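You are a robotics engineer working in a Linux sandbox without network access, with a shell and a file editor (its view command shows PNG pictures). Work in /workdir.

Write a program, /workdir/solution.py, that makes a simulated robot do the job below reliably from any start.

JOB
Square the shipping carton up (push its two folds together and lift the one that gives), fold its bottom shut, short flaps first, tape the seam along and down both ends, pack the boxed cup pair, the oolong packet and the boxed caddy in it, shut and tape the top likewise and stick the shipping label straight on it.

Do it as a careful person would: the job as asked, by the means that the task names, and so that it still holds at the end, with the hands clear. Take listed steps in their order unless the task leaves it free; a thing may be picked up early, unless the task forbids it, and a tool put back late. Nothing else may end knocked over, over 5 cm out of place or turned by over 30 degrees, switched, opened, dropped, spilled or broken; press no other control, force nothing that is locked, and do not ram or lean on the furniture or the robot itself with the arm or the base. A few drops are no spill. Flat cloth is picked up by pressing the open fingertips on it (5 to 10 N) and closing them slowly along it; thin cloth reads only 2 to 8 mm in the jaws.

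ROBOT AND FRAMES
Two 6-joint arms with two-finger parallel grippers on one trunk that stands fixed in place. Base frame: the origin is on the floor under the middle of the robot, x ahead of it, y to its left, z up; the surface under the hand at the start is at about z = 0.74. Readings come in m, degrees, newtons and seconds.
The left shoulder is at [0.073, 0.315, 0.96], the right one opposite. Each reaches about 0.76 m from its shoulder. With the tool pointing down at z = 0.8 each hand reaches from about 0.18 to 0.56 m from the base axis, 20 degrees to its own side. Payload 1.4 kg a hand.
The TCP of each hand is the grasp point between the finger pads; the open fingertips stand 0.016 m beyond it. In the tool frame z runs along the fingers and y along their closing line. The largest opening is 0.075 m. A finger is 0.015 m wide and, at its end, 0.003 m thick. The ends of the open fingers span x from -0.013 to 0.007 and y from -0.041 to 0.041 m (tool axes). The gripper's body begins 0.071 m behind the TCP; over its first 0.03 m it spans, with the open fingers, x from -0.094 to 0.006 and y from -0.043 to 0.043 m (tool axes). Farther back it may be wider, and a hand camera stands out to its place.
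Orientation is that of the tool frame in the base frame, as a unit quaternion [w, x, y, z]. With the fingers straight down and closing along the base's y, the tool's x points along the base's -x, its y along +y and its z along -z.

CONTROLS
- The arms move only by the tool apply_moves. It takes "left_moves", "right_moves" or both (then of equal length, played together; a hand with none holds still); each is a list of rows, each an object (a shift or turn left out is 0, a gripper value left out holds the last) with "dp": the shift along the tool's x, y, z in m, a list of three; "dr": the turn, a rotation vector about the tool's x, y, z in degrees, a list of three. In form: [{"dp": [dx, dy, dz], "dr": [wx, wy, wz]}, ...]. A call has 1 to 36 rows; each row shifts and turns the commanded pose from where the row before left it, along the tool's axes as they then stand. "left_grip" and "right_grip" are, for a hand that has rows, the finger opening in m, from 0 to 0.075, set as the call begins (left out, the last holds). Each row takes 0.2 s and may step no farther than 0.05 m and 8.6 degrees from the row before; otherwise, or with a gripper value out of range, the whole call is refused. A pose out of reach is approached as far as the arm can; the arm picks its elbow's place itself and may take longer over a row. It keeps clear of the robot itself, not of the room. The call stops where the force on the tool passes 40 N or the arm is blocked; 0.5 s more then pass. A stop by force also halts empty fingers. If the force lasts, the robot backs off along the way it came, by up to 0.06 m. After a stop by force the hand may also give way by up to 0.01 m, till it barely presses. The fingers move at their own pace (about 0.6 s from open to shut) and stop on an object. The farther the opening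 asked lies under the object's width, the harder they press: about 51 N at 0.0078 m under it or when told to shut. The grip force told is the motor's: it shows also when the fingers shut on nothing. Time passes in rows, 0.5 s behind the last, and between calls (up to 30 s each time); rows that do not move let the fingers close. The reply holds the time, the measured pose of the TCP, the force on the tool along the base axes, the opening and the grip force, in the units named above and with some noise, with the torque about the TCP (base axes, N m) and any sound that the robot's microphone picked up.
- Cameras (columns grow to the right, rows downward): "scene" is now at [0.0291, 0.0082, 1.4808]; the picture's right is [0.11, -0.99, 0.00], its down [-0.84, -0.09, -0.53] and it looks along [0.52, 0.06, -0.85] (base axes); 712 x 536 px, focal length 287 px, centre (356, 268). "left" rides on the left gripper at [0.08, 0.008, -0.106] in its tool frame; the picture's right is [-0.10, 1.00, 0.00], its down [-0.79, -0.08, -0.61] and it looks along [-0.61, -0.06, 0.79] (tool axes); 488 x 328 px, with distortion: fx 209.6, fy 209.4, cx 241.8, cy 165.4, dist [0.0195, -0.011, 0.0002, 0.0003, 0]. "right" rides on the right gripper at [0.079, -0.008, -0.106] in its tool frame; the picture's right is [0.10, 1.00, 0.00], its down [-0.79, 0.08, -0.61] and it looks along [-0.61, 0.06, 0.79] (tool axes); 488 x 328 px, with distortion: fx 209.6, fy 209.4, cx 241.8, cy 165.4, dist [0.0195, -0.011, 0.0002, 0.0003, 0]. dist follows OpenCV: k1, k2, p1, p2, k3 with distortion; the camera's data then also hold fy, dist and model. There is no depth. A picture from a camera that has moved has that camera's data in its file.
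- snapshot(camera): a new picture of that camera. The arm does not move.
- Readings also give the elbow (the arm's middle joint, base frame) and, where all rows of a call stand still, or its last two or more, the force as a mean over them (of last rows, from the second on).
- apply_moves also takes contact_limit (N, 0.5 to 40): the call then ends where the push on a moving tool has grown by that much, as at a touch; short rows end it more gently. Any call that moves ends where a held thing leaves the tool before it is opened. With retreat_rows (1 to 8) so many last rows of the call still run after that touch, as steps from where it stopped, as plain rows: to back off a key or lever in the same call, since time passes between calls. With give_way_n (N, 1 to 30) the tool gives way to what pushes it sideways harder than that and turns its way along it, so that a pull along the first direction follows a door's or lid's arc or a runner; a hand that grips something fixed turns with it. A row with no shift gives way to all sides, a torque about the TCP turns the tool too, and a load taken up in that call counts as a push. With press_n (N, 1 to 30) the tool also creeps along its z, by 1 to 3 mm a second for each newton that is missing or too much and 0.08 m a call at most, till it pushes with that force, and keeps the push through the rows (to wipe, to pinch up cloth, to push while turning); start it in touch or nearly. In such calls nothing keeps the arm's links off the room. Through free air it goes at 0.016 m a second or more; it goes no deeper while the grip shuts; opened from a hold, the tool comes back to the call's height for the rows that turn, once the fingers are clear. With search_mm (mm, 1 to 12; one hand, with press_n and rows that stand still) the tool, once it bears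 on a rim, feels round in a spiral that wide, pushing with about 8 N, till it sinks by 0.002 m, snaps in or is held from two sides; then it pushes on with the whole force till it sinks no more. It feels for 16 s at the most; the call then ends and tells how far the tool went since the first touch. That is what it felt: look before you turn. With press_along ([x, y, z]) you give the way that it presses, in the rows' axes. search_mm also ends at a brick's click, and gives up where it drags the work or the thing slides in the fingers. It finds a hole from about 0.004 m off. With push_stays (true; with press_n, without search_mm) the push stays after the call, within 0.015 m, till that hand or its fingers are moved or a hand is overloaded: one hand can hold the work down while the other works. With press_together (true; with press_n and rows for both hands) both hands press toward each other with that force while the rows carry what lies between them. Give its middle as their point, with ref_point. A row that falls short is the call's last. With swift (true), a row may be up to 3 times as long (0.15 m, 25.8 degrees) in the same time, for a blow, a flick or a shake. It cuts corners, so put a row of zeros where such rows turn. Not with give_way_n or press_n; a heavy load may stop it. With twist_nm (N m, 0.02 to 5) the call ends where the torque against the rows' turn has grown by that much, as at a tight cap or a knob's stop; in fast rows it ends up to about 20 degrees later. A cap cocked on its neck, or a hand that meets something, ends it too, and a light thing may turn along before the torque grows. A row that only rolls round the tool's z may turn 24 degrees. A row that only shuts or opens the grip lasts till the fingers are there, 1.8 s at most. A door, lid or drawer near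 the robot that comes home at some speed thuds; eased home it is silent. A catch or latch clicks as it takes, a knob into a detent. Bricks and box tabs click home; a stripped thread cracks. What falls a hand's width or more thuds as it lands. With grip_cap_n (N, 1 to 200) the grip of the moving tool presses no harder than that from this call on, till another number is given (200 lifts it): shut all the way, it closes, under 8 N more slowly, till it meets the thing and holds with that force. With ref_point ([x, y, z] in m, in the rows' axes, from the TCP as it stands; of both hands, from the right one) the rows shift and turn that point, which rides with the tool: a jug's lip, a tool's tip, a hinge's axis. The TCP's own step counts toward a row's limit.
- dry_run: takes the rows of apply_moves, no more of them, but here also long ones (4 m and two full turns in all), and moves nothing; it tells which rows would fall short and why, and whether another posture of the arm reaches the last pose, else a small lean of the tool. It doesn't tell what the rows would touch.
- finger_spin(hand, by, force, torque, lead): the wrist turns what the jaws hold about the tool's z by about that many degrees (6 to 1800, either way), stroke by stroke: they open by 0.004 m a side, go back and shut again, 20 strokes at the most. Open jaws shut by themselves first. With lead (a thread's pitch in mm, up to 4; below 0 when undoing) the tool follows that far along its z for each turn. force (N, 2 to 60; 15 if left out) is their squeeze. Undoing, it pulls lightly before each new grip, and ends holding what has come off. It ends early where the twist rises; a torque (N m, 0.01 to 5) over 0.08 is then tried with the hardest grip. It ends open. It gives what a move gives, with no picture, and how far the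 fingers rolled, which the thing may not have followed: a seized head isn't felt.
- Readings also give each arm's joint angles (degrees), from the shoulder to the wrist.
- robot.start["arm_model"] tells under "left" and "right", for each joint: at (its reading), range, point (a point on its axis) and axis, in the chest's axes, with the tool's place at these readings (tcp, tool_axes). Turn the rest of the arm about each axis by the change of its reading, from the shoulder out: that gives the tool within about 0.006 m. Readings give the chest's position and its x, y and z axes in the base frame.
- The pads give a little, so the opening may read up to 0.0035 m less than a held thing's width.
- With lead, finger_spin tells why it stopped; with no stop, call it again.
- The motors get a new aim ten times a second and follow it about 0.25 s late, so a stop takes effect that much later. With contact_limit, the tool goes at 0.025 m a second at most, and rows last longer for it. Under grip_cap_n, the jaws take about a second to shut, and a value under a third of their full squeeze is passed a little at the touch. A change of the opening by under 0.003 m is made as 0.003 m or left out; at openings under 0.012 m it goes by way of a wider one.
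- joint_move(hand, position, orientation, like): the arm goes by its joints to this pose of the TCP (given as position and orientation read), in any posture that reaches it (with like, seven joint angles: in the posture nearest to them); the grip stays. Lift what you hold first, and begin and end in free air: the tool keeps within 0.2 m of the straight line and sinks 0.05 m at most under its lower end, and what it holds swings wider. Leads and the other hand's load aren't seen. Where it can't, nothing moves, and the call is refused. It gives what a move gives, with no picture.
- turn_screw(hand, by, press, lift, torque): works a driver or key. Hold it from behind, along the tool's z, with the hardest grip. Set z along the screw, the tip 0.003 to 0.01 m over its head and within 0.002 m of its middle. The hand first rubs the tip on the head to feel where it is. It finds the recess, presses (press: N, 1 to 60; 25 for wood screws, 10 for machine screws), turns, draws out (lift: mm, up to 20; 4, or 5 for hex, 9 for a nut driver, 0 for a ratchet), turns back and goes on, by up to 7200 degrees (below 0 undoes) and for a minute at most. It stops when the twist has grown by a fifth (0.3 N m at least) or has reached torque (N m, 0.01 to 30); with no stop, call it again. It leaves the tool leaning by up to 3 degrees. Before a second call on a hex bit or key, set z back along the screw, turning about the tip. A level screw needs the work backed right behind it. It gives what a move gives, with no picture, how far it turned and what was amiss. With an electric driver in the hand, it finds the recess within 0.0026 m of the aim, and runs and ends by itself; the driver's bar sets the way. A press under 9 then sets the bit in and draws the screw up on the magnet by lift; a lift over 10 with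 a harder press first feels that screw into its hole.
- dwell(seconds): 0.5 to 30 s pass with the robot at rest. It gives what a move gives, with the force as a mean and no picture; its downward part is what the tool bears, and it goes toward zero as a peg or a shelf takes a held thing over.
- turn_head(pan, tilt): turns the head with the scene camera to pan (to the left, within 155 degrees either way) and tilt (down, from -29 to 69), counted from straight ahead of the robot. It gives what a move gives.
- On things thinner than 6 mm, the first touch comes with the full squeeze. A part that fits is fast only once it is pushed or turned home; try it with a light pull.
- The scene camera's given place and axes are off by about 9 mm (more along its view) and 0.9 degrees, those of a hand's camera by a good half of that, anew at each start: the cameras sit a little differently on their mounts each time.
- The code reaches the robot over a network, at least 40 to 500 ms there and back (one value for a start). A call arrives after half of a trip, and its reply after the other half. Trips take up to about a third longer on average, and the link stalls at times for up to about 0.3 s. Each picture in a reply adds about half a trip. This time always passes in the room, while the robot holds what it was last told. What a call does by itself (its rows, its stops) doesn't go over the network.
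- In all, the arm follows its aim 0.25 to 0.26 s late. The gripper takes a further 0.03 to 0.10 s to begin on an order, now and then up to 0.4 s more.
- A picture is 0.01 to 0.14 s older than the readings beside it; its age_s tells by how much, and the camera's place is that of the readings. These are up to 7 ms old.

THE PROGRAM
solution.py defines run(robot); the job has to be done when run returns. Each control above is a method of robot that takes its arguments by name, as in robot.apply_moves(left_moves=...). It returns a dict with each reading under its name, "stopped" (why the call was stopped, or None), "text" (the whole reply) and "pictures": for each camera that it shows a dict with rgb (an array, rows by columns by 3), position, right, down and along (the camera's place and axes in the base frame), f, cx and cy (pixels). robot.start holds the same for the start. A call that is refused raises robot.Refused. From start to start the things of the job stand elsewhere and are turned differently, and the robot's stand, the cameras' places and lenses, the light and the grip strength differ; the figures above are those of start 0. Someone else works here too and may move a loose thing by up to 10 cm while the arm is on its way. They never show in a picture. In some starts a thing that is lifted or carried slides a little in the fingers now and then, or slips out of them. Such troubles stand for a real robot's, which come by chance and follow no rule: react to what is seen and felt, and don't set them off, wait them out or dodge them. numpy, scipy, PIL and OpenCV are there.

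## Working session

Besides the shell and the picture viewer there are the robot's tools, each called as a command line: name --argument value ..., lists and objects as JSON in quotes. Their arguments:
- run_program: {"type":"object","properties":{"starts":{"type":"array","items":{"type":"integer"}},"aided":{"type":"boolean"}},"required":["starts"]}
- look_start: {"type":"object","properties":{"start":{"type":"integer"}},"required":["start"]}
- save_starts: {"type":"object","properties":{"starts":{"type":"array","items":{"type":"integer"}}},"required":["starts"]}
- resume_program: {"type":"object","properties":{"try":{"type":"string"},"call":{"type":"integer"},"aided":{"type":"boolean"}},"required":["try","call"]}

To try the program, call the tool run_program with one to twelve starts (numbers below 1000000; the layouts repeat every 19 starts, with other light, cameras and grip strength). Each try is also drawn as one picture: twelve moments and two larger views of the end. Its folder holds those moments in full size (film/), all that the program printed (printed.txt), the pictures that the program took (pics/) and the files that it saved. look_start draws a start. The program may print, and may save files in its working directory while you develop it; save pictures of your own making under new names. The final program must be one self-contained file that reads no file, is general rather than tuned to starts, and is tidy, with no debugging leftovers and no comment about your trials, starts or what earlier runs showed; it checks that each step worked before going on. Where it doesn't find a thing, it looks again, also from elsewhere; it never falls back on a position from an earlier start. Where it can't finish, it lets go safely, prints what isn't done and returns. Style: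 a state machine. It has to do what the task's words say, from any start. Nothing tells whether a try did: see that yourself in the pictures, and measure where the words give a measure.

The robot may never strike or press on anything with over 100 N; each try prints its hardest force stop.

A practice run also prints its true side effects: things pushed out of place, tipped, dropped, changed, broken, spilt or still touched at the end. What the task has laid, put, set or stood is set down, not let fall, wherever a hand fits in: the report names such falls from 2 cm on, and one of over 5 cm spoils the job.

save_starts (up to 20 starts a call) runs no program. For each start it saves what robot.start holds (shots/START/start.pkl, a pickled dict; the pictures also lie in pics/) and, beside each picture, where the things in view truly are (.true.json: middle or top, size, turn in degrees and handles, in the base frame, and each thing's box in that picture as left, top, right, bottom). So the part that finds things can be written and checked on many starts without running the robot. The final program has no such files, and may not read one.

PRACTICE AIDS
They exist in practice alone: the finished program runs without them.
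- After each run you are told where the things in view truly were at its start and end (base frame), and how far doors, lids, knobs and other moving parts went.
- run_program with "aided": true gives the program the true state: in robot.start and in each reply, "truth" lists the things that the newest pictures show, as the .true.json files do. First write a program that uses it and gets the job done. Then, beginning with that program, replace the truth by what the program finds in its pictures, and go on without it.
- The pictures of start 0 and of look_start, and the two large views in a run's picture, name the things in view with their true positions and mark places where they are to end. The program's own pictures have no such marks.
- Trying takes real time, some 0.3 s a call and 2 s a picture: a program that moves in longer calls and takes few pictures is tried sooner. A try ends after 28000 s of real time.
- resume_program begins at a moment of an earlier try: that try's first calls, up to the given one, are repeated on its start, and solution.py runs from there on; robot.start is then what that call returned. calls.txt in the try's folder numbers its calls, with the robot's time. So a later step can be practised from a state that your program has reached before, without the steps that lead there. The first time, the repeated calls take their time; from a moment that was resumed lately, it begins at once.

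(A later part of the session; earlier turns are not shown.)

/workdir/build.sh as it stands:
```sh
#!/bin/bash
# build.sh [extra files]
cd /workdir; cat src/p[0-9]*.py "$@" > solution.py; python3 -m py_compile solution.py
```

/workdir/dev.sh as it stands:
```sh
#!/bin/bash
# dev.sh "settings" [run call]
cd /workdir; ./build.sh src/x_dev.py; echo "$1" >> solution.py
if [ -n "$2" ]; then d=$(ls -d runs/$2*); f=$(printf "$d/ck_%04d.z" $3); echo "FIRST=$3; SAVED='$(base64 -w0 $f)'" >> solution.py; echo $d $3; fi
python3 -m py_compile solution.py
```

```bash
cd /workdir; cat src/p9*.py
```

```text
# ---------------------------------------------------------------- the job

# The roller's way for taping: place along the seam, height, lean of the gun, push along the seam and downward, step.
TAPE_ON = ((-.1145, -.05, 0, 0, 0, .006), (-.1145, -.05, 0, 5, 0, .006), (-.1145, -.018, 0, 4.5, 0, .006),
           (-.1145, .003, 0, 2.5, 0, .005), (-.11, .016, 0, 1, 0, .005), (-.09, .022, 0, 0, 0, .005),
           (-.088, .0175, 0, 0, 7, .006), (-.015, .0175, 5, 0, 8, .008))
TAPE_OFF = ((.08, .0175, 42, 0, 7, .008), (.105, .0175, 48, 0, 3, .005), (.12, .014, 50, 0, 1, .005),
            (.128, -.002, 52, 0, 0, .005), (.1145, -.008, 54, -4, 0, .006), (.1145, -.053, 54, -4.5, 0, .006))


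class Job(Worker):
    """The state machine.  Each state is a method that returns the next state, or raises Setback to be tried again."""

    TRIES = 4
    STEPS = {'survey': 'finding the things', 'square': 'squaring the carton', 'fold_bottom': 'folding the bottom',
             'tape_bottom': 'taping the bottom', 'pack': 'packing', 'fold_top': 'folding the top',
             'tape_top': 'taping the top', 'label': 'labelling', 'tidy': 'putting the tape gun back'}

    def __init__(self, robot):
        super().__init__(robot)
        self.state, self.setbacks = 'survey', collections.Counter()
        self.gun_home = self.gun_rest = None
        self.packed = {}

    def run(self):
        while self.state != 'done':
            try:
                self.state = getattr(self, self.state)()
            except (Setback, self.arms.robot.Refused) as trouble:
                print(f'{self.STEPS[self.state]}: {trouble}')
                self.setbacks[self.state] += 1
                self.back_off()
                if self.setbacks[self.state] >= self.TRIES:
                    print('not done:', ', '.join(list(self.STEPS.values())[list(self.STEPS).index(self.state):]))
                    return
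        print('the carton is packed, taped and labelled')

    def back_off(self):
        """Stop pushing, draw the hands back, and set down what they hold."""
        arms = self.arms
        for h in HANDS:
            with contextlib.suppress(Setback):
                place, R = arms[h].aim
                arms.move(h, push=np.zeros(3), rows=2)
                arms.move(h, (place - .02 * R[:, 2] + .04 * UPWARD, R))
        for h, (thing, _) in list(self.held.items()):
            with contextlib.suppress(Setback):
                self.put(h, thing.pose)
        if self.bench:
            with contextlib.suppress(Setback):
                self.park()

    def survey(self):
        self.bench = Bench(self.eyes, *self.eyes.calibrate())
        self.plan = Planner(self.eyes, self.bench)
        self.gun_home, self.gun_rest = self.bench.things['tape gun'].pose, self.plan.gun_rest()
        return 'square'

    def stage_gun(self):
        """Lay the gun where it leaves room for the carton and can be taken for taping."""
        self.look_round()
        (place, R), (rest, rest_R) = self.bench.things['tape gun'].pose, self.gun_rest
        if np.linalg.norm(place - rest) > .03 or abs(heading((R.T @ rest_R)[:, 0])) > 10:
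            self.move_gun(self.gun_rest)

    # ---- squaring

    def lower_wall(self, site):
        return on(site, frame(0, Carton.V * cos(self.carton.shape[0]), 0, TABLE))

    def squaring(self, site):
        wall = self.lower_wall(site)
        yield {'left': on(wall, stop_pose(.02, .008)), 'right': on(wall, raising(0, .154))}
        yield {'left': on(wall, stop_pose()), 'right': on(wall, raising(90))}
        yield {'right': on(wall, raising(140, tilt=30))}
        yield from (self.spindle(wall, MIDDLE[0] - TABLE, SPIN[0], out) for out in (0, .025))
        yield placed(wall, vec(*itertools.product((-.12, 0, .12), (.1, .2), (.08,), (0,))))

    def square(self):
        self.stage_gun()
        if self.carton.flat:
            self.prepare(self.squaring, (0, 8, -8, 16))
            self.open_up()
        for _ in range(3):
            if not self.see('carton', self.watch(self.carton.pose[0]), 2):
                self.expect(on(self.lower_wall(self.site), (vec(0, -Carton.V, .006), Ry(-90))), [2] + [0] * 8)
                raise Setback('the carton has not opened')
            if abs(self.carton.shape[0] - 90) < 8:
                return 'fold_bottom'
            self.overbend(self.carton.shape[0])
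        raise Setback('the carton does not stay square')

    def open_up(self):
        """Squeeze the flat carton's folds together and lift the right one, till the walls stand."""
        arms = self.arms

        def beside(lift):
            wall = self.lower_wall(self.site)
            return {'left': on(wall, stop_pose(lift, .008)), 'right': on(wall, raising(0, .154, lift=lift + .005))}

        self.approach('carton', lambda: beside(.025), dict.fromkeys(HANDS, 0))
        wall = self.lower_wall(self.site)
        arms.go(beside(0), step=.005)
        arms.settle(*HANDS)

        def lift(angle, force, grip=None, **how):
            push = force * wall[1] @ unit((0, .2 + .14 * cos(angle), -.14 * sin(angle)))
            arms.go({'left': on(wall, stop_pose()), 'right': on(wall, raising(angle, **how))}, rows=3, grip=grip,
                    push={'left': (*-push[:2], -3), 'right': push})

        lift(2, 6)
        for angle, force in ((8, 8), (8, 14), (12, 14), (20, 12), (30, 9), (45, 6), (60, 4)):
            lift(angle, force)
        lift(75, 3, {'right': .035}, radius=.144, depth=.004)
        lift(90, 3, radius=.144, depth=.004)
        lift(110, 2, radius=.144, depth=.006)
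        arms.go({'left': on(wall, stop_pose(.012, .025)), 'right': on(wall, raising(118, .144, 36, .008))},
                push={'left': np.zeros(3), 'right': -5 * UPWARD})
        arms.move('left', on(wall, stop_pose(.03, .11)), step=.025)
        self.bend_to(wall, 118, 135)

    def bend_to(self, wall, start, end):
        """With the upper fold between the right fingers, bend the walls beyond square and ease them back."""
        def fork(angle, lift=0.):
            return on(wall, raising(angle, .144, np.interp(angle, (100, 130), (42, 30)), .008, lift))

        self.arms.move('right', *map(fork, np.linspace(start, end, 5)), push=-3 * UPWARD)
        self.arms.move('right', *map(fork, np.linspace(end, 88, 6)), push=np.zeros(3))
        self.arms.move('right', shifted(fork(88), -.05 * fork(88)[1][:, 2]))
        self.expect(carton_pose(frame(*wall[0][:2], heading(wall[1][:, 0])), 0), [88] + [0] * 8)

    def overbend(self, angle):
        def fork(back):
            pose = on(self.lower_wall(self.site), raising(self.carton.shape[0], .144, 42, .008))
            return {'right': shifted(pose, -back * pose[1][:, 2])}

        self.park('left')
        self.approach('carton', lambda: fork(.04), {'right': .035})
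        self.arms.go(fork(0), step=.008)
        self.bend_to(self.lower_wall(self.site), angle, np.clip(90 + 45 * np.sign(90 - angle) + 90 - angle, 35, 155))

    # ---- folding

    def folding(self, site):
        turns = 3 if self.carton.taped else 1
        deck, (first, second) = self.deck(site, turns), HANDS if turns == 1 else HANDS[::-1]
        for poses in ({first: blade(first, -.022, .14, .058, 10, .075, 0), second: blade(second, -.018, .14, .058, 15, 0, 0)},
                      {first: blade(first, -.022, .1, 0, 15, .075), second: blade(second, .034, .1, 0)},
                      {first: blade(first, -.022, .1, 0, 66, .024)}, {first: near_flap(first, 5)},
                      {first: near_flap(first, 91), second: far_flap(second, -15, .13)}, {second: far_flap(second, 86)}):
            yield {h: on(deck, pose) for h, pose in poses.items()}
        yield placed(deck, FOOTPRINT + (0, 0, Carton.FLAP, .01))

    def fold_bottom(self):
        if self.turns == 0:
            self.roll(self.folding, (0, 8, -8))
        self.fold_flaps(*HANDS)
        return 'tape_bottom'

    def fold_top(self):
        self.fold_flaps(*HANDS[::-1])
        return 'tape_top'

    def bend_flaps(self, *bends):
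        shape, first = self.carton.shape.copy(), 1 if self.turns == 1 else 5
        shape[first:first + 4] = bends[:2] + (bends[2:] if self.turns == 1 else bends[:1:-1])
        self.expect(shape=shape)

    def fold_flaps(self, first, second):
        """Fold both short flaps in, then the near long flap, then the far one."""
        arms = self.arms
        self.prepare(self.folding, (0, 8, -8))

        def blades(y, z, roll=10, back=0.):
            return {first: on(self.deck(), blade(first, -.022, y, z, roll, .075, back)),
                    second: on(self.deck(), blade(second, -.018, y, z, 15, 0, back))}

        self.approach('carton', lambda: blades(.135, .058), {first: .075, second: 0})
        deck = self.deck()
        arms.go(blades(.1, .058), blades(.075, .054), blades(.055, .037), step=.01,
                push={h: deck[1] @ v for h, v in mirrored(0, -2, -1).items()})
        arms.go(blades(.052, .012), blades(.1, 0, 15, .04), step=.01, push=dict.fromkeys(HANDS, -8 * UPWARD))

        # The second hand changes to the far side of its flap, to make room for the near long flap.
        for places, push in ((((-.018, .06, .035, 0), (.008, .075, .055, 0), (.034, .07, .052, 0)), 0),
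                             (((.034, .055, .03, 0), (.034, .1, 0, .04)), -8)):
            arms.move(second, *[on(deck, blade(second, x, y, z, back=back)) for x, y, z, back in places], push=push * UPWARD)

        # The first hand rolls, so that its upper finger leans the near long flap over its short flap, and leaves.
        for roll, width in ((30, .067), (45, .05), (58, .034), (66, .024)):
            arms.move(first, on(deck, blade(first, -.022, .1, 0, roll, width)), rows=3, grip=width)
        arms.wait(4)
        arms.go({first: on(deck, blade(first, -.027, .1, .003, 35, .07)), second: arms[second].aim}, rows=3, grip={first: .07},
                push={first: np.zeros(3), second: -12 * UPWARD})
        arms.move(first, *[on(deck, blade(first, -.027, y, z, 30, .07)) for y, z in ((.12, .02), (.165, .045))])
        self.bend_flaps(95, 95, 0, 27)

        arms.travel({first: on(deck, near_flap(first, 0))}, self.bench.room(), {first: 0})
        arms.settle(first)
        self.push_flap(first, -1, lambda bend: on(deck, near_flap(first, bend)), 25, 76)
        away = [shifted(arms[second].aim, deck[1] @ (x, SIDE[second] * y, z)) for x, y, z in ((.005, .01, .03), (.01, .07, .07))]
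        arms.move(second, *away, push=np.zeros(3))
        arms.move(first, on(deck, near_flap(first, 91)), step=.01, push=-12 * UPWARD)
        self.bend_flaps(90, 90, 0, 90)

        self.see('carton', self.views(second))
        deck = self.deck()
        arms.move(second, *[on(deck, far_flap(second, -15, y)) for y in (.13, .06)], step=.02)
        arms.settle(second)
        self.push_flap(second, 1, lambda bend: on(deck, far_flap(second, bend)), 0, 86)
        arms.wait(8)
        arms.go(*[{first: on(deck, near_flap(first, bend)), second: on(deck, far_flap(second, bend))} for bend in (70, 45, 30)],
                push=dict.fromkeys(HANDS, np.zeros(3)))
        arms.go({h: shifted(arms[h].aim, deck[1] @ v) for h, v in mirrored(0, .08, .03).items()}, step=.025)
        self.bend_flaps(88, 88, 52, 52)
        if not self.see('carton', self.watch(deck[0])):
            raise Setback('the flaps are not folded in')

    def push_flap(self, hand, side, pose_at, bend, end):
        """Push the near (-1) or far (1) long flap in, no harder than needed, while the other hand holds the carton."""
        arms, other, axes = self.arms, OTHER[hand], self.deck()[1]
        arms.move(hand, pose_at(bend), step=.008)
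        anchor, force, aim, bends = arms[other].pose[0], 6, bend, np.arange(-10, 100, 2.)
        arc = vec(*[pose_at(b)[0] for b in bends])
        for _ in range(14):
            aim = max(aim, min(bend + 14, end + 6))
            push = force * vec(-side * cos(bend + 8), 0, -sin(bend + 8))
            arms.go({hand: pose_at(aim), other: arms[other].aim}, step=.006, rows=2,
                    push={hand: axes @ push, other: axes @ (-1.1 * push[0], 0, -14)})
            place = arms[hand].pose[0] - (arms[other].pose[0] - anchor) * (.5, .5, 0)
            bend = bends[np.linalg.norm(((place - arc) @ axes)[:, ::2], axis=1).argmin()]
            if bend >= end:
                return
            force = np.clip(force + np.clip((aim - bend - 3) / 4, -1.5, 2), 4, 15)

    # ---- taping

    def taping(self, site):
        deck, dots = self.deck(site), Gun(BASE).dots()
        for left, places in ((holding_down(0), ((.1145, -.053, 54), (.128, -.002, 52), (.16, .05, 20))),
                             (bridging(0), ((-.15, -.05, 0), (-.015, .0175, 5)))):
            for place in places:
                gun = on(deck, roller(*place))
                yield {'left': on(deck, left), 'right': on(gun, TAPING_GRIP)}
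                yield placed(gun, dots)
        yield {'left': on(deck, bridging(.075))}

    def tape_bottom(self):
        self.tape_seam()
        return 'pack'

    def tape_top(self):
        self.tape_seam()
        return 'label'

    def tape_seam(self):
        """Tape up the right end, along the seam and down the left end, while the left hand holds the flaps shut."""
        arms = self.arms
        self.stage_gun()
        self.prepare(self.taping, (50, 40, 60, 30))
        self.take('right', 'tape gun', TAPING_GRIP)
        gun = self.held['right'][0]

        def gun_at(*place):
            return on(on(self.deck(), roller(*place)), self.held['right'][1])

        def run(way):
            for y, z, lean, along, down, step in way:
                arms.move('right', gun_at(y, z, lean), step=step, rows=3, push=self.deck()[1] @ (0, along, -down))

        self.travel({'right': gun_at(-.15, -.04, 3)})
        self.approach('carton', lambda: {'left': on(self.deck(), bridging(.075))}, {'left': .07})
        for z, width, force in ((.032, .07, 3), (.018, .05, 9), (.006, .035, 15)):
            arms.move('left', on(self.deck(), bridging(z)), step=.007, grip=width, push=-force * UPWARD)
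        self.bend_flaps(90, 90, 90, 90)
        self.see('carton', self.views('right'))
        self.check_hold('right', 'left')
        arms['right'].point, deck = inverse(self.held['right'][1])[0], self.deck()
        arms.move('right', gun_at(-.135, -.05, 0))
        arms.settle('right')
        run(TAPE_ON)
        arms.move('left', shifted(arms['left'].aim, deck[1] @ (0, .02, .025)), push=np.zeros(3))
        arms.move('left', (arms['left'].aim[0] + deck[1] @ (.05, 0, 0), on(deck, holding_down(0))[1]), on(deck, holding_down(.03)),
                  step=.025, grip=0)
        arms.settle('left')
        arms.move('left', on(deck, holding_down(.006)), step=.008)
        arms.move('left', rows=3, push=-13 * UPWARD)
        run(TAPE_OFF)
        for lean in (45, 37, 30, 24):
            arms.heard.clear()
            arms.move('right', gun_at(*TAPE_OFF[-1][:2], lean), turn=3, push=deck[1] @ (0, -3, 0))
            if 'snap' in arms.heard:
                break
        arms.move('right', gun_at(.15, -.045, lean), gun_at(.16, .05, 20), step=.01, push=np.zeros(3))
        arms.move('left', on(deck, holding_down(.05)), push=np.zeros(3))
        self.park('left')
        self.put('right', gun.pose)
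        self.carton.taped += 1

    # ---- packing

    def slot(self, name, site):
        """The pose of the hand that sets a good down in the carton."""
        y, z, tilt, azimuth = PACKING[name]
        return on(site, (vec(0, y, TABLE + 2 * Carton.BOARD + z + GOODS[name][1][2] + .002), pointing(azimuth, tilt)))

    def packing(self, site):
        for name in GOODS:
            yield from ({'left': raised(self.slot(name, site), lift)} for lift in (0, .12))

    def pack(self):
        while self.turns < 3:
            self.roll(*((self.gripping, (0, 10, -10)) if self.turns == 1 else (self.packing, (-20, -10, -30))))
        for name in GOODS:
            if name not in self.packed:
                self.prepare(self.packing, (-20, -10, -30))
                self.pack_good(name)
        return 'fold_top'

    def pack_good(self, name):
        arms = self.arms

        def best_grip():
            return self.plan.grip('left', name, [(0, grip) for grip in packing_grips(name, self.bench.things[name])])

        if best_grip()[1] < .4:
            self.move_aside(name, self.plan.judge(self.packing(self.site), self.bench.room('carton', *GOODS))[1])
        grip = best_grip()[0]
        self.take('left', name, grip)

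        def place():
            return on(self.slot(name, self.site), inverse(grip))

        def tool(lift):
            return raised(on(place(), self.held['left'][1]), lift)

        clear = MIDDLE[3] + Carton.WALL + Carton.FLAP + .015 - (place()[0][2] - GOODS[name][1][2] / 2)
        top = arms['left'].nearest(lambda tilt, _: on(tool(clear), (np.zeros(3), Ry(tilt))), (2, 0), need=3)
        self.travel({'left': top})
        self.check_hold('left')
        self.see('carton', self.views('left'))
        arms.move('left', tool(.035))
        arms.settle('left')
        pose = tool(.002)
        arms.move('left', pose, step=.005)
        self.let_go('left', place())
        self.packed[name], self.bench.things[name] = self.bench.things[name], None
        arms.move('left', grip=min(.075, arms['left'].width + .012), rows=3)
        arms.move('left', raised(pose, .1), top)

    # ---- the label

    def labelling(self, site):
        deck = self.deck(site)
        yield {'right': on(deck, laying(35, z=.03))}
        yield {'right': on(deck, laying(4, -.06, .03)), 'left': on(deck, rubbing(.03, .04))}
        yield {'left': on(deck, rubbing(-.04, 0))}
        yield Room(Gun(self.gun_home).boxes()).gap(placed(site, FOOTPRINT + (0, 0, .78, 0))) / .03

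    def label(self):
        arms = self.arms
        self.prepare(self.labelling, (5, -3, 13, 21))

        def pinch(x, z):
            return on(self.bench.things['label feeder'].pose, tips((x - .052, 0, z), pinching(0, 25)))

        self.travel({'right': pinch(-.025, .008)}, {'right': .024})
        arms.settle('right')
        arms.move('right', pinch(.014, 0), step=.005)
        arms.settle('right')
        arms.move('right', grip=0, rows=5, grip_cap_n=15)
        for x, z, step in ((.004, .015, .004), (-.02, .04, .006), (-.08, .07, .01)):
            arms.move('right', pinch(x, z), step=step)
        arms['right'].load = placed(inverse(pinch(.014, 0)), placed(self.bench.things['label feeder'].pose, label_on(
            self.bench.things['label feeder']).dots())) + (0, 0, 0, .02)
        self.approach('carton', lambda: {'right': on(self.deck(), laying(35, z=.03))}, {'right': 0})
        deck, arms['right'].load = self.deck(), None
        arms.move('right', *[on(deck, laying(angle)) for angle in (35, 28, 20, 12, 4)], step=.005)
        self.travel({'left': on(deck, rubbing(.03, .035))}, {'left': .03})
        arms.settle('left')
        arms.move('left', on(deck, rubbing(.03, .002)), step=.008)
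        arms.move('left', on(deck, rubbing(.03, 0)), rows=3, push=-6 * UPWARD)
        arms.move('right', on(deck, laying(4, z=.005)), rows=3, grip=.014)
        arms.move('right', on(deck, laying(4, -.02, .004)), step=.004)
        arms.move('right', on(deck, laying(4, -.06, .03)))
        for y in (.01, -.015, -.04):
            arms.move('left', raised(arms['left'].aim, .012), on(deck, rubbing(y, .012)), push=np.zeros(3))
            arms.move('left', on(deck, rubbing(y, 0)), rows=4, hold=2, push=-6 * UPWARD)
        arms.move('left', on(deck, rubbing(0, .06)), push=np.zeros(3))
        return 'tidy'

    def tidy(self):
        self.look_round()
        self.move_gun(self.gun_home)
        self.park()
        return 'done'


def run(robot):
    Job(robot).run()
```

```bash
cd /workdir; cat src/p3*.py; ls runs | tail -5; ls runs/063_start2 | head -30; cat load.py
```

```text
# ---------------------------------------------------------------- cameras and calibration


def camera_pose(picture):
    u, _, vt = np.linalg.svd(np.column_stack([picture['right'], picture['down'], picture['along']]))
    return vec(*picture['position']), u @ vt


def looking(eye, target, roll=0, lift=18):
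    """The pose of a hand's camera that has the target so many degrees from its axis, away from the fingers."""
    d = unit(target - eye)
    right = unit(np.cross((0, 0, 1), d))
    return eye, np.column_stack([right, np.cross(d, right), d]) @ Rz(roll) @ Rx(-lift)


class View:
    """A picture with the pose and lens of its camera."""

    def __init__(self, name, picture, pose, white):
        self.name, self.rgb, self.pose, self.white = name, picture['rgb'], pose, white
        self.focal, self.centre = vec(picture['f'], picture.get('fy', picture['f'])), vec(picture['cx'], picture['cy'])
        self.k1, self.k2 = picture.get('dist', (0, 0))[:2]
        self.hidden, self.tints = None, {}

    def stretch(self, x):
        r2 = np.minimum((x * x).sum(-1, keepdims=True), 3)
        return 1 + r2 * (self.k1 + self.k2 * r2)

    def depth(self, points):
        return (points - self.pose[0]) @ self.pose[1][:, 2]

    def pixels(self, points):
        c = (points - self.pose[0]) @ self.pose[1]
        x = c[..., :2] / np.maximum(c[..., 2:], .01)
        return x * self.stretch(x) * self.focal + self.centre

    def plane(self, pixels):
        """Where the rays of pixels pass the plane 1 m before the camera, in its axes."""
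        x = (pixels - self.centre) / self.focal
        x = x / self.stretch(x / self.stretch(x))
        return np.concatenate([x, np.ones_like(x[..., :1])], -1)

    def at_height(self, pixels, z):
        d = self.plane(pixels) @ self.pose[1].T
        return self.pose[0] + d * (z - self.pose[0][2]) / d[..., 2:]

    def cover(self, solids):
        """The pixels that convex solids, given by their corners, cover."""
        mask = np.zeros(self.rgb.shape[:2], np.uint8)
        for corners in solids:
            corners = corners[self.depth(corners) > .015]
            if len(corners) > 2:
                hull = cv2.convexHull(np.round(np.clip(self.pixels(corners), -3000, 3000) * 8).astype(np.int32))
                cv2.fillConvexPoly(mask, hull, 1, shift=3)
        return mask > 0

    def sample(self, image, pixels):
        grid = pixels.reshape(len(pixels), -1, 2).astype(np.float32)
        return cv2.remap(image, grid, None, cv2.INTER_LINEAR, borderMode=cv2.BORDER_REPLICATE).reshape(
            pixels.shape[:-1] + image.shape[2:])


def near_zone(focus):
    """Obstacles that fence in the space in which an arm can move before the table is mapped."""
    return Room([box(BASE, (-1, -1, 0), (1, 1, .865))]) + [box(frame(0, 0, heading(focus) + a), (far, -1, 0), (1, 1, 1.04))
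                                                           for a, far in ((-45, .6), (-15, .5), (10, .5), (45, .7))]


def calibration_poses(arm, mount, focus, count):
    """Safe and much different postures in which the hand's camera sees the focus, as a tour."""
    rng, found, fence = np.random.default_rng(1), [], near_zone(focus)
    for _ in range(6000):
        eye = rng.uniform((.15, -.25, .9), (.45, .4, 1.25)) * (1, arm.side, 1)
        pose = on(looking(eye, focus + rng.normal(0, .05, 3), rng.uniform(-140, 140), 14), inverse(mount))
        q, margin = arm.ik(pose)
        if margin > 10 and q[1] > -45 and 35 < q[4] < 145:
            spheres = arm.balls(q)
            if min(fence.gap(spheres), BODY.gap(spheres[5:]) - .02, (spheres[:, 1] * arm.side).min() + .12) > .015:
                found.append(q)
    found, chosen = np.array(found), [REST]
    for _ in range(count):
        spread = np.linalg.norm((found[:, None] - chosen) * (2, 1.5, 1.5, 1, 1, .7), axis=2).min(1)
        chosen.append(found[spread.argmax()])
    tour = [chosen.pop(0)]
    while chosen:
        tour.append(chosen.pop(min(range(len(chosen)), key=lambda i: abs(chosen[i] - tour[-1]).max())))
    return [arm.fk(q) for q in tour[1:]]


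def features(view):
    """Rays and descriptors of the marked points in a picture."""
    grey = cv2.resize(cv2.cvtColor(view.rgb, cv2.COLOR_RGB2GRAY), None, fx=2, fy=2, interpolation=cv2.INTER_CUBIC)
    keys, marks = cv2.SIFT_create(3000, contrastThreshold=.02).detectAndCompute(grey, 255 - 255 * cv2.resize(
        view.hidden.astype(np.uint8), grey.shape[::-1], interpolation=cv2.INTER_NEAREST))
    return view.plane((cv2.KeyPoint_convert(keys) + .25) / 2 - .5), np.sqrt(marks / marks.sum(1, keepdims=True))


def matches(a, b, seen_a, seen_b):
    """Pairs of features that show the same point in two views."""
    likeness = seen_a[1] @ seen_b[1].T
    i, j = np.arange(len(likeness)), likeness.argmax(1)
    best, mutual = likeness[i, j], likeness.argmax(0)[j] == i
    likeness[i, j] = 0
    keep = mutual & (1 - best < .64 * (1 - likeness.max(1)))
    i, j = i[keep], j[keep]
    ra, rb, base = seen_a[0][i] @ a.pose[1].T, seen_b[0][j] @ b.pose[1].T, b.pose[0] - a.pose[0]
    normal = np.cross(ra, rb)
    size = np.linalg.norm(normal, axis=1) + 1e-9
    far = [(np.cross(base, r) * normal).sum(1) / size ** 2 for r in (ra, rb)]
    keep = (abs(normal @ base) / size < .05) & (np.minimum(*far) > .05) & (np.maximum(*far) < 1.5)
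    i, j = i[keep], j[keep]
    if len(i) >= 10:
        _, keep = cv2.findEssentialMat(seen_a[0][i, :2], seen_b[0][j, :2], EYE, cv2.RANSAC, .999, 1.2 / 210)
        if keep is not None and keep.sum() >= 10:
            return zip(i[keep[:, 0] > 0], j[keep[:, 0] > 0])
    return []


def tracks(views):
    """For every sighting of a point that three views or more show: the view, the point and the ray."""
    seen, parent, groups = [features(v) for v in views], {}, {}

    def root(k, i):
        key = k, *np.round(seen[k][0][i], 4)
        while parent.setdefault(key, key) != key:
            key = parent[key]
        return key

    for a, b in itertools.combinations(range(len(views)), 2):
        for i, j in matches(views[a], views[b], seen[a], seen[b]):
            parent[root(a, i)] = root(b, j)
    for key in parent:
        top = key
        while parent[top] != top:
            top = parent[top]
        groups.setdefault(top, []).append(key)
    groups = [g for g in groups.values() if len({key[0] for key in g}) == len(g) >= 3]
    table = np.array([(n, *key) for n, g in enumerate(groups) for key in g]).reshape(-1, 5)
    return table[:, 1].astype(int), table[:, 0].astype(int), table[:, 2:]


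def adjust(views, sightings, poses_of, spread):
    """Bundle adjustment: the values x (0 +- spread) for which the camera poses poses_of(x) explain all sightings.

    Also gives the points, and for every sighting how many pixels it is off.
    """
    view, point, rays = sightings
    count, x = point.max() + 1, np.zeros(len(spread))
    focal = np.array([v.focal[0] for v in views])[view, None]

    def stacked(x):
        return [np.array(part) for part in zip(*poses_of(x))]

    def total(values, index, size):
        out = np.zeros((size,) + values.shape[1:])
        np.add.at(out, index, values)
        return out

    P, R = stacked(x)
    d = np.einsum('nij,nj->ni', R[view], rays / np.linalg.norm(rays, axis=1, keepdims=True))
    across = EYE - d[:, :, None] * d[:, None]
    X = np.linalg.solve(total(across, point, count) + 1e-6 * EYE, total(across @ P[view, :, None], point, count))[..., 0]
    for k in range(24):
        P, R = stacked(x)
        if k % 8 == 0:
            B = np.array([np.c_[p - P, Rotation.from_matrix(r @ R.transpose(0, 2, 1)).as_rotvec()].ravel() / 1e-4
                          for p, r in map(stacked, x + 1e-4 * np.eye(len(x)))]).T
        v = X[point] - P[view]
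        c = np.einsum('nji,nj->ni', R[view], v)
        z = np.maximum(c[:, 2:], .03)
        r = (c[:, :2] / z - rays[:, :2]) * focal
        off = np.linalg.norm(r, axis=1, keepdims=True)
        w = (c[:, 2:] > .03) / np.sqrt(1 + (off / max(.5, 20 * .7 ** k)) ** 2) / .6
        JX = np.concatenate([np.eye(2) / z[:, None], -(c[:, :2] / z ** 2)[..., None]], 2) * (focal * w)[..., None]
        JX = JX @ R[view].transpose(0, 2, 1)
        JC, r = np.concatenate([-JX, np.cross(JX, v[:, None])], 2), (r * w)[..., None]
        JXt, JCt = JX.transpose(0, 2, 1), JC.transpose(0, 2, 1)
        Vi, gx = np.linalg.inv(total(JXt @ JX, point, count) + 100 * EYE), total(JXt @ r, point, count)
        W = total(JCt @ JX, point * len(views) + view, count * len(views)).reshape(count, -1, 3)
        S = block_diag(*total(JCt @ JC, view, len(views))) - np.tensordot(W @ Vi, W, ((0, 2), (0, 2)))
        g = total(JCt @ r, view, len(views)).ravel() - (W @ Vi @ gx).sum(0)[:, 0]
        dx = np.linalg.solve(B.T @ S @ B + np.diag(spread ** -2.), -B.T @ g - x / spread ** 2)
        x, X = x + dx, X - (Vi @ (gx + ((B @ dx) @ W)[..., None]))[..., 0]
    return x, X, off[:, 0]


def nudged(pose, x):
    """A pose shifted by x[:3] mm and turned by x[3:] degrees."""
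    return on(pose, (x[:3] / 1000, rotmat(x[3:6])))


class Eyes:
    """Takes pictures with corrected camera poses and colours, and marks what the robot itself hides."""

    AROUND = vec(*[unit(d) for d in itertools.product((-1, 0, 1), repeat=3) if any(d)])

    def __init__(self, robot, arms):
        self.robot, self.arms = robot, arms
        pictures = robot.start['pictures']
        self.given = {h: on(inverse(arms[h].fk(arms[h].read)), camera_pose(pictures[h])) for h in HANDS}
        self.mount = dict(self.given)          # the pose of each hand's camera in its tool frame
        self.head = camera_pose(pictures['scene'])
        self.white = {name: np.ones(3) for name in pictures}

    def look(self, name='scene'):
        picture, arms = self.robot.snapshot(camera=name)['pictures'][name], self.arms
        if name in HANDS:
            arms[name].read = arms[name].nominal.ik(on(camera_pose(picture), inverse(self.given[name])))[0]
        view = View(name, picture, on(arms[name].pose, self.mount[name]) if name in HANDS else self.head, self.white[name])
        solids = [corners(PLATE)]
        for h in HANDS:
            groups = arms[h].ball_groups(arms[h].q, arms[h].width)
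            groups += [np.vstack([groups[2][1], groups[3][-1]])]
            for group in groups[3:6] if h == name else groups:
                radii = group[:, None, 3:] + (.002 if h == name else .005)
                solids.append((group[:, None, :3] + radii * self.AROUND).reshape(-1, 3))
        view.hidden = view.cover(solids)
        return view

    def calibrate(self, count=12):
        """Find the faults of joints and cameras from pictures of the bench.  Gives the views and the points seen."""
        arms, focus = self.arms, .6 * unit(self.head[1][:, 2] * (1, 1, 0)) + (0, 0, .83)
        fence, shots = near_zone(focus), []
        arms.travel({h: arms[h].fk(REST) for h in HANDS}, fence, {h: 0 for h in HANDS})
        views = [self.look()]
        for h in HANDS:
            for pose in calibration_poses(arms[h], self.mount[h], focus, count):
                with contextlib.suppress(Setback):
                    arms.travel({h: pose}, fence)
                    views.append(self.look(h))
                    shots.append((h, arms[h].q, arms[h].lead.copy()))
            arms.park(fence, [h])
        return views, self.solve(views, shots)

    def solve(self, views, shots):
        def poses_of(x):
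            fault, chance = dict(zip(HANDS, x[6:48].reshape(2, 21))), x[48:].reshape(-1, 6)
            return [nudged(self.head, x)] + [
                shifted(on(self.arms[h].fk(q + fault[h][:6] - fault[h][6:12] * lead + extra),
                           nudged(self.mount[h], fault[h][12:18])), fault[h][18:] / 1000)
                for (h, q, lead), extra in zip(shots, chance)]

        # for each arm: joint offsets, backlash, the camera's mount and the shoulder's place
        arm_spread = (.7, .5, .5, 3, 3, 3, .05, .04, .04, .08, .08, .08, 3.5, 3.5, 4.5, .4, .4, .4, 10, 5, 4)
        spread = np.r_[9, 9, 11, 1, .8, .8, arm_spread * 2, (.08, .08, .08, .15, .15, .15) * len(shots)]
        sightings = tracks(views)
        if len(sightings[0]) < 300:
            raise Setback('the cameras see too little to calibrate by')
        x, points, off = adjust(views, sightings, poses_of, spread)
        if np.median(off) > .8:
            raise Setback('the calibration does not fit the pictures')
        for name in self.white:
            rgb = np.vstack([v.rgb[~v.hidden][::7] for v in views if v.name == name]).astype(float)
            rgb = rgb[(rgb.min(1) > np.percentile(rgb.min(1), 55)) & (rgb.max(1) < 250)]
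            self.white[name] = np.median(rgb / rgb[:, 1:2], axis=0) * np.median(rgb[:, 1])
        for view, pose in zip(views, poses_of(x)):
            view.pose, view.white = pose, self.white[view.name]
        self.head = views[0].pose
        for h, fault in zip(HANDS, x[6:48].reshape(2, 21)):
            arm, self.mount[h] = self.arms[h], nudged(self.mount[h], fault[12:18])
            arm.offset, arm.backlash = arm.offset + fault[:6], arm.backlash + fault[6:12]
            arm.base, arm.limits = shifted(arm.base, fault[18:] / 1000), LIMITS + arm.offset[:, None]
            arm.aim = arm.pose
        return points[np.bincount(sightings[1], off < 1) >= 4]

    def reframe(self, F, views):
        """Move everything that is known about the robot, and some views, by F."""
        self.head = on(F, self.head)
        for view in views:
            view.pose = on(F, view.pose)
        for h in HANDS:
            self.arms[h].base, self.arms[h].aim = on(F, self.arms[h].base), on(F, self.arms[h].aim)
061_start7
061_start8
062_start4
063_start17
063_start2
calls.txt
ck_0053.z
ck_0077.z
ck_0119.z
ck_0193.z
ck_0220.z
ck_0286.z
film
film.png
fit_0055_caddy.z
fit_0055_carton.z
fit_0055_gun.z
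fit_0055_packet.z
fit_0055_pair.z
fit_0058_gun.z
fit_0066_gun.z
fit_0069_gun.z
fit_0076_gun.z
fit_0079_caddy.z
fit_0079_carton.z
fit_0079_gun.z
fit_0079_packet.z
fit_0079_pair.z
fit_0082_packet.z
fit_0090_packet.z
fit_0093_packet.z
fit_0100_packet.z
fit_0104_carton.z
fit_0121_caddy.z
fit_0121_carton.z
import glob,pickle,time,sys,os,json
for f in sorted(glob.glob('/workdir/src/p[0-9]*.py')): exec(compile(open(f).read(),f,'exec'))
np.set_printoptions(precision=3,suppress=True,linewidth=190)
def views_of(d):
    X,V,T=pickle.load(open(d+'/views.pkl','rb')); out=[]
    for v in V:
        w=View.__new__(View); w.__dict__.update(v); w.tints={}; out.append(w)
    return X,out,T
def draw(view,things,sc=2,pad=25,boxes=(),crop=True):
    im=cv2.resize(view.rgb[:,:,::-1],None,fx=sc,fy=sc,interpolation=cv2.INTER_CUBIC); P=[]
    for t in things:
        if t is None: continue
        S=t.solids(); m,n=outline(view,S,view.hidden); p=view.pixels(m@np.vstack(S)); P.append(p)
        for q in p: cv2.circle(im,tuple(int(x) for x in (q+.5)*sc),1,(255,0,255),-1)
    for b in boxes:
        c=view.pixels(corners(b))
        for i in range(8):
            for j in (1,2,4):
                if i&j==0: cv2.line(im,*[tuple(int(x) for x in (c[k]+.5)*sc) for k in(i,i|j)],(0,200,0),1)
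    if crop and P and len(np.vstack(P)):
        P=np.vstack(P); a=np.maximum(0,(P.min(0)-pad)*sc).astype(int); b=((P.max(0)+pad)*sc).astype(int); im=im[a[1]:b[1],a[0]:b[0]]
    return im
def sheet(ims,cols,out='/workdir/tmp/a.png'):
    H=max(i.shape[0] for i in ims);W=max(i.shape[1] for i in ims)
    ims=[cv2.copyMakeBorder(i,0,H-i.shape[0],0,W-i.shape[1],0) for i in ims]
    while len(ims)%cols: ims.append(ims[0]*0)
    cv2.imwrite(out,np.vstack([np.hstack(ims[i:i+cols]) for i in range(0,len(ims),cols)]))
```

```bash
cd /workdir; ./dev.sh "MAX_SETBACKS=0" 063_start2 286
```

```text
runs/063_start2 286
```

resume_program --try "063_start2" --call 286 --aided true

```text
start 2: the program ran to its end; ended at 1251 s after 479 calls; force stops 0; side effects: none; picture: runs/064_start2/film.png
truly, at the start (base frame, m): shipping carton middle [0.451, 0.109, 0.742], turned -90.0 degrees; boxed cup pair middle [0.312, 0.384, 0.759], turned -35.0 degrees; shipping carton inside top [0.408, 0.109, 0.813], turned -90.0 degrees; oolong packet middle [0.453, 0.318, 0.757], turned 132.0 degrees; boxed caddy middle [0.554, 0.417, 0.76], turned -129.0 degrees; shipping label middle [0.628, -0.335, 0.815], turned -90.0 degrees; shipping carton back bottom flap middle [0.366, -0.03, 0.751], turned to 0.0 degrees (shut 90.0, open 0.0); millstone lid middle [0.345, 0.51, 0.752], turned 90.0 degrees; shipping carton back wall middle [0.45, -0.031, 0.751], turned to 178.0 degrees (shut 90.0, open 0.0); shipping carton front bottom flap middle [0.367, 0.109, 0.742], turned to 0.0 degrees (shut 90.0, open 0.0); millstone bowl middle [0.475, 0.524, 0.771], turned -30.0 degrees; shipping carton left bottom flap middle [0.371, 0.14, 0.748], turned to 0.0 degrees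 (shut 90.0, open 0.0); shipping carton left wall middle [0.451, 0.139, 0.748], turned to 2.0 degrees (shut 90.0, open 0.0); infuser basket middle [0.335, 0.6, 0.758], turned 90.0 degrees; shipping carton back top flap middle [0.534, -0.031, 0.751], turned to 0.0 degrees (shut 90.0, open 0.0); shipping carton left top flap middle [0.531, 0.139, 0.748], turned to 0.0 degrees (shut 90.0, open 0.0)
truly, at the end (base frame, m): shipping label middle [0.407, -0.064, 0.84], turned 5.0 degrees; tasting cup middle [0.24, -0.5, 0.754], turned 90.0 degrees; tasting cup middle [0.32, -0.5, 0.754], turned 90.0 degrees; millstone lid middle [0.345, 0.51, 0.752], turned 90.0 degrees; tasting cup middle [0.24, -0.58, 0.754], turned 90.0 degrees; infuser basket middle [0.335, 0.6, 0.758], turned 90.0 degrees; tasting cup middle [0.32, -0.58, 0.754], turned 90.0 degrees; tasting cup middle [0.4, -0.5, 0.754], turned 90.0 degrees; red tape gun middle [0.419, -0.29, 0.769], turned 0.0 degrees; millstone bowl middle [0.475, 0.524, 0.771], turned -30.0 degrees; tasting cup middle [0.4, -0.58, 0.754], turned 90.0 degrees; shipping carton right wall middle [0.452, -0.163, 0.79], turned to 90.0 degrees (shut 90.0, open 0.0); shipping carton right top flap middle [0.449, -0.128, 0.834], turned to 89.8 degrees (shut 90.0, open 0.0); little teapot middle [0.489, -0.544, 0.765], turned -82.0 degrees; shipping carton back top flap middle [0.406, -0.065, 0.838], turned to 90.2 degrees (shut 90.0, open 0.0); shipping carton back wall middle [0.371, -0.069, 0.79], turned to 90.0 degrees (shut 90.0, open 0.0)
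truly, parts that move: shipping carton back bottom flap turns from 90 (shut) to 0 (open) degrees: 0 at the start, 0 to 90.3 on the way, 90 at the end; shipping carton back wall turns from 90 (shut) to 0 (open) degrees: 178 at the start, 45 to 178 on the way, 90 at the end; shipping carton front bottom flap turns from 90 (shut) to 0 (open) degrees: 0 at the start, 0 to 90.3 on the way, 90 at the end; shipping carton left bottom flap turns from 90 (shut) to 0 (open) degrees: 0 at the start, 0 to 106.3 on the way, 89.7 at the end; shipping carton left wall turns from 90 (shut) to 0 (open) degrees: 2 at the start, 2 to 135 on the way, 90 at the end; shipping carton back top flap turns from 90 (shut) to 0 (open) degrees: 0 at the start, 0 to 90.3 on the way, 90.2 at the end; shipping carton left top flap turns from 90 (shut) to 0 (open) degrees: 0 at the start, 0 to 101.3 on the way, 89.8 at the end; shipping carton front top flap turns from 90 (shut) to 0 (open) degrees: 0 at the start, -5 to 90.3 on the way, 90.2 at the end
the carton is packed, taped and labelled
```

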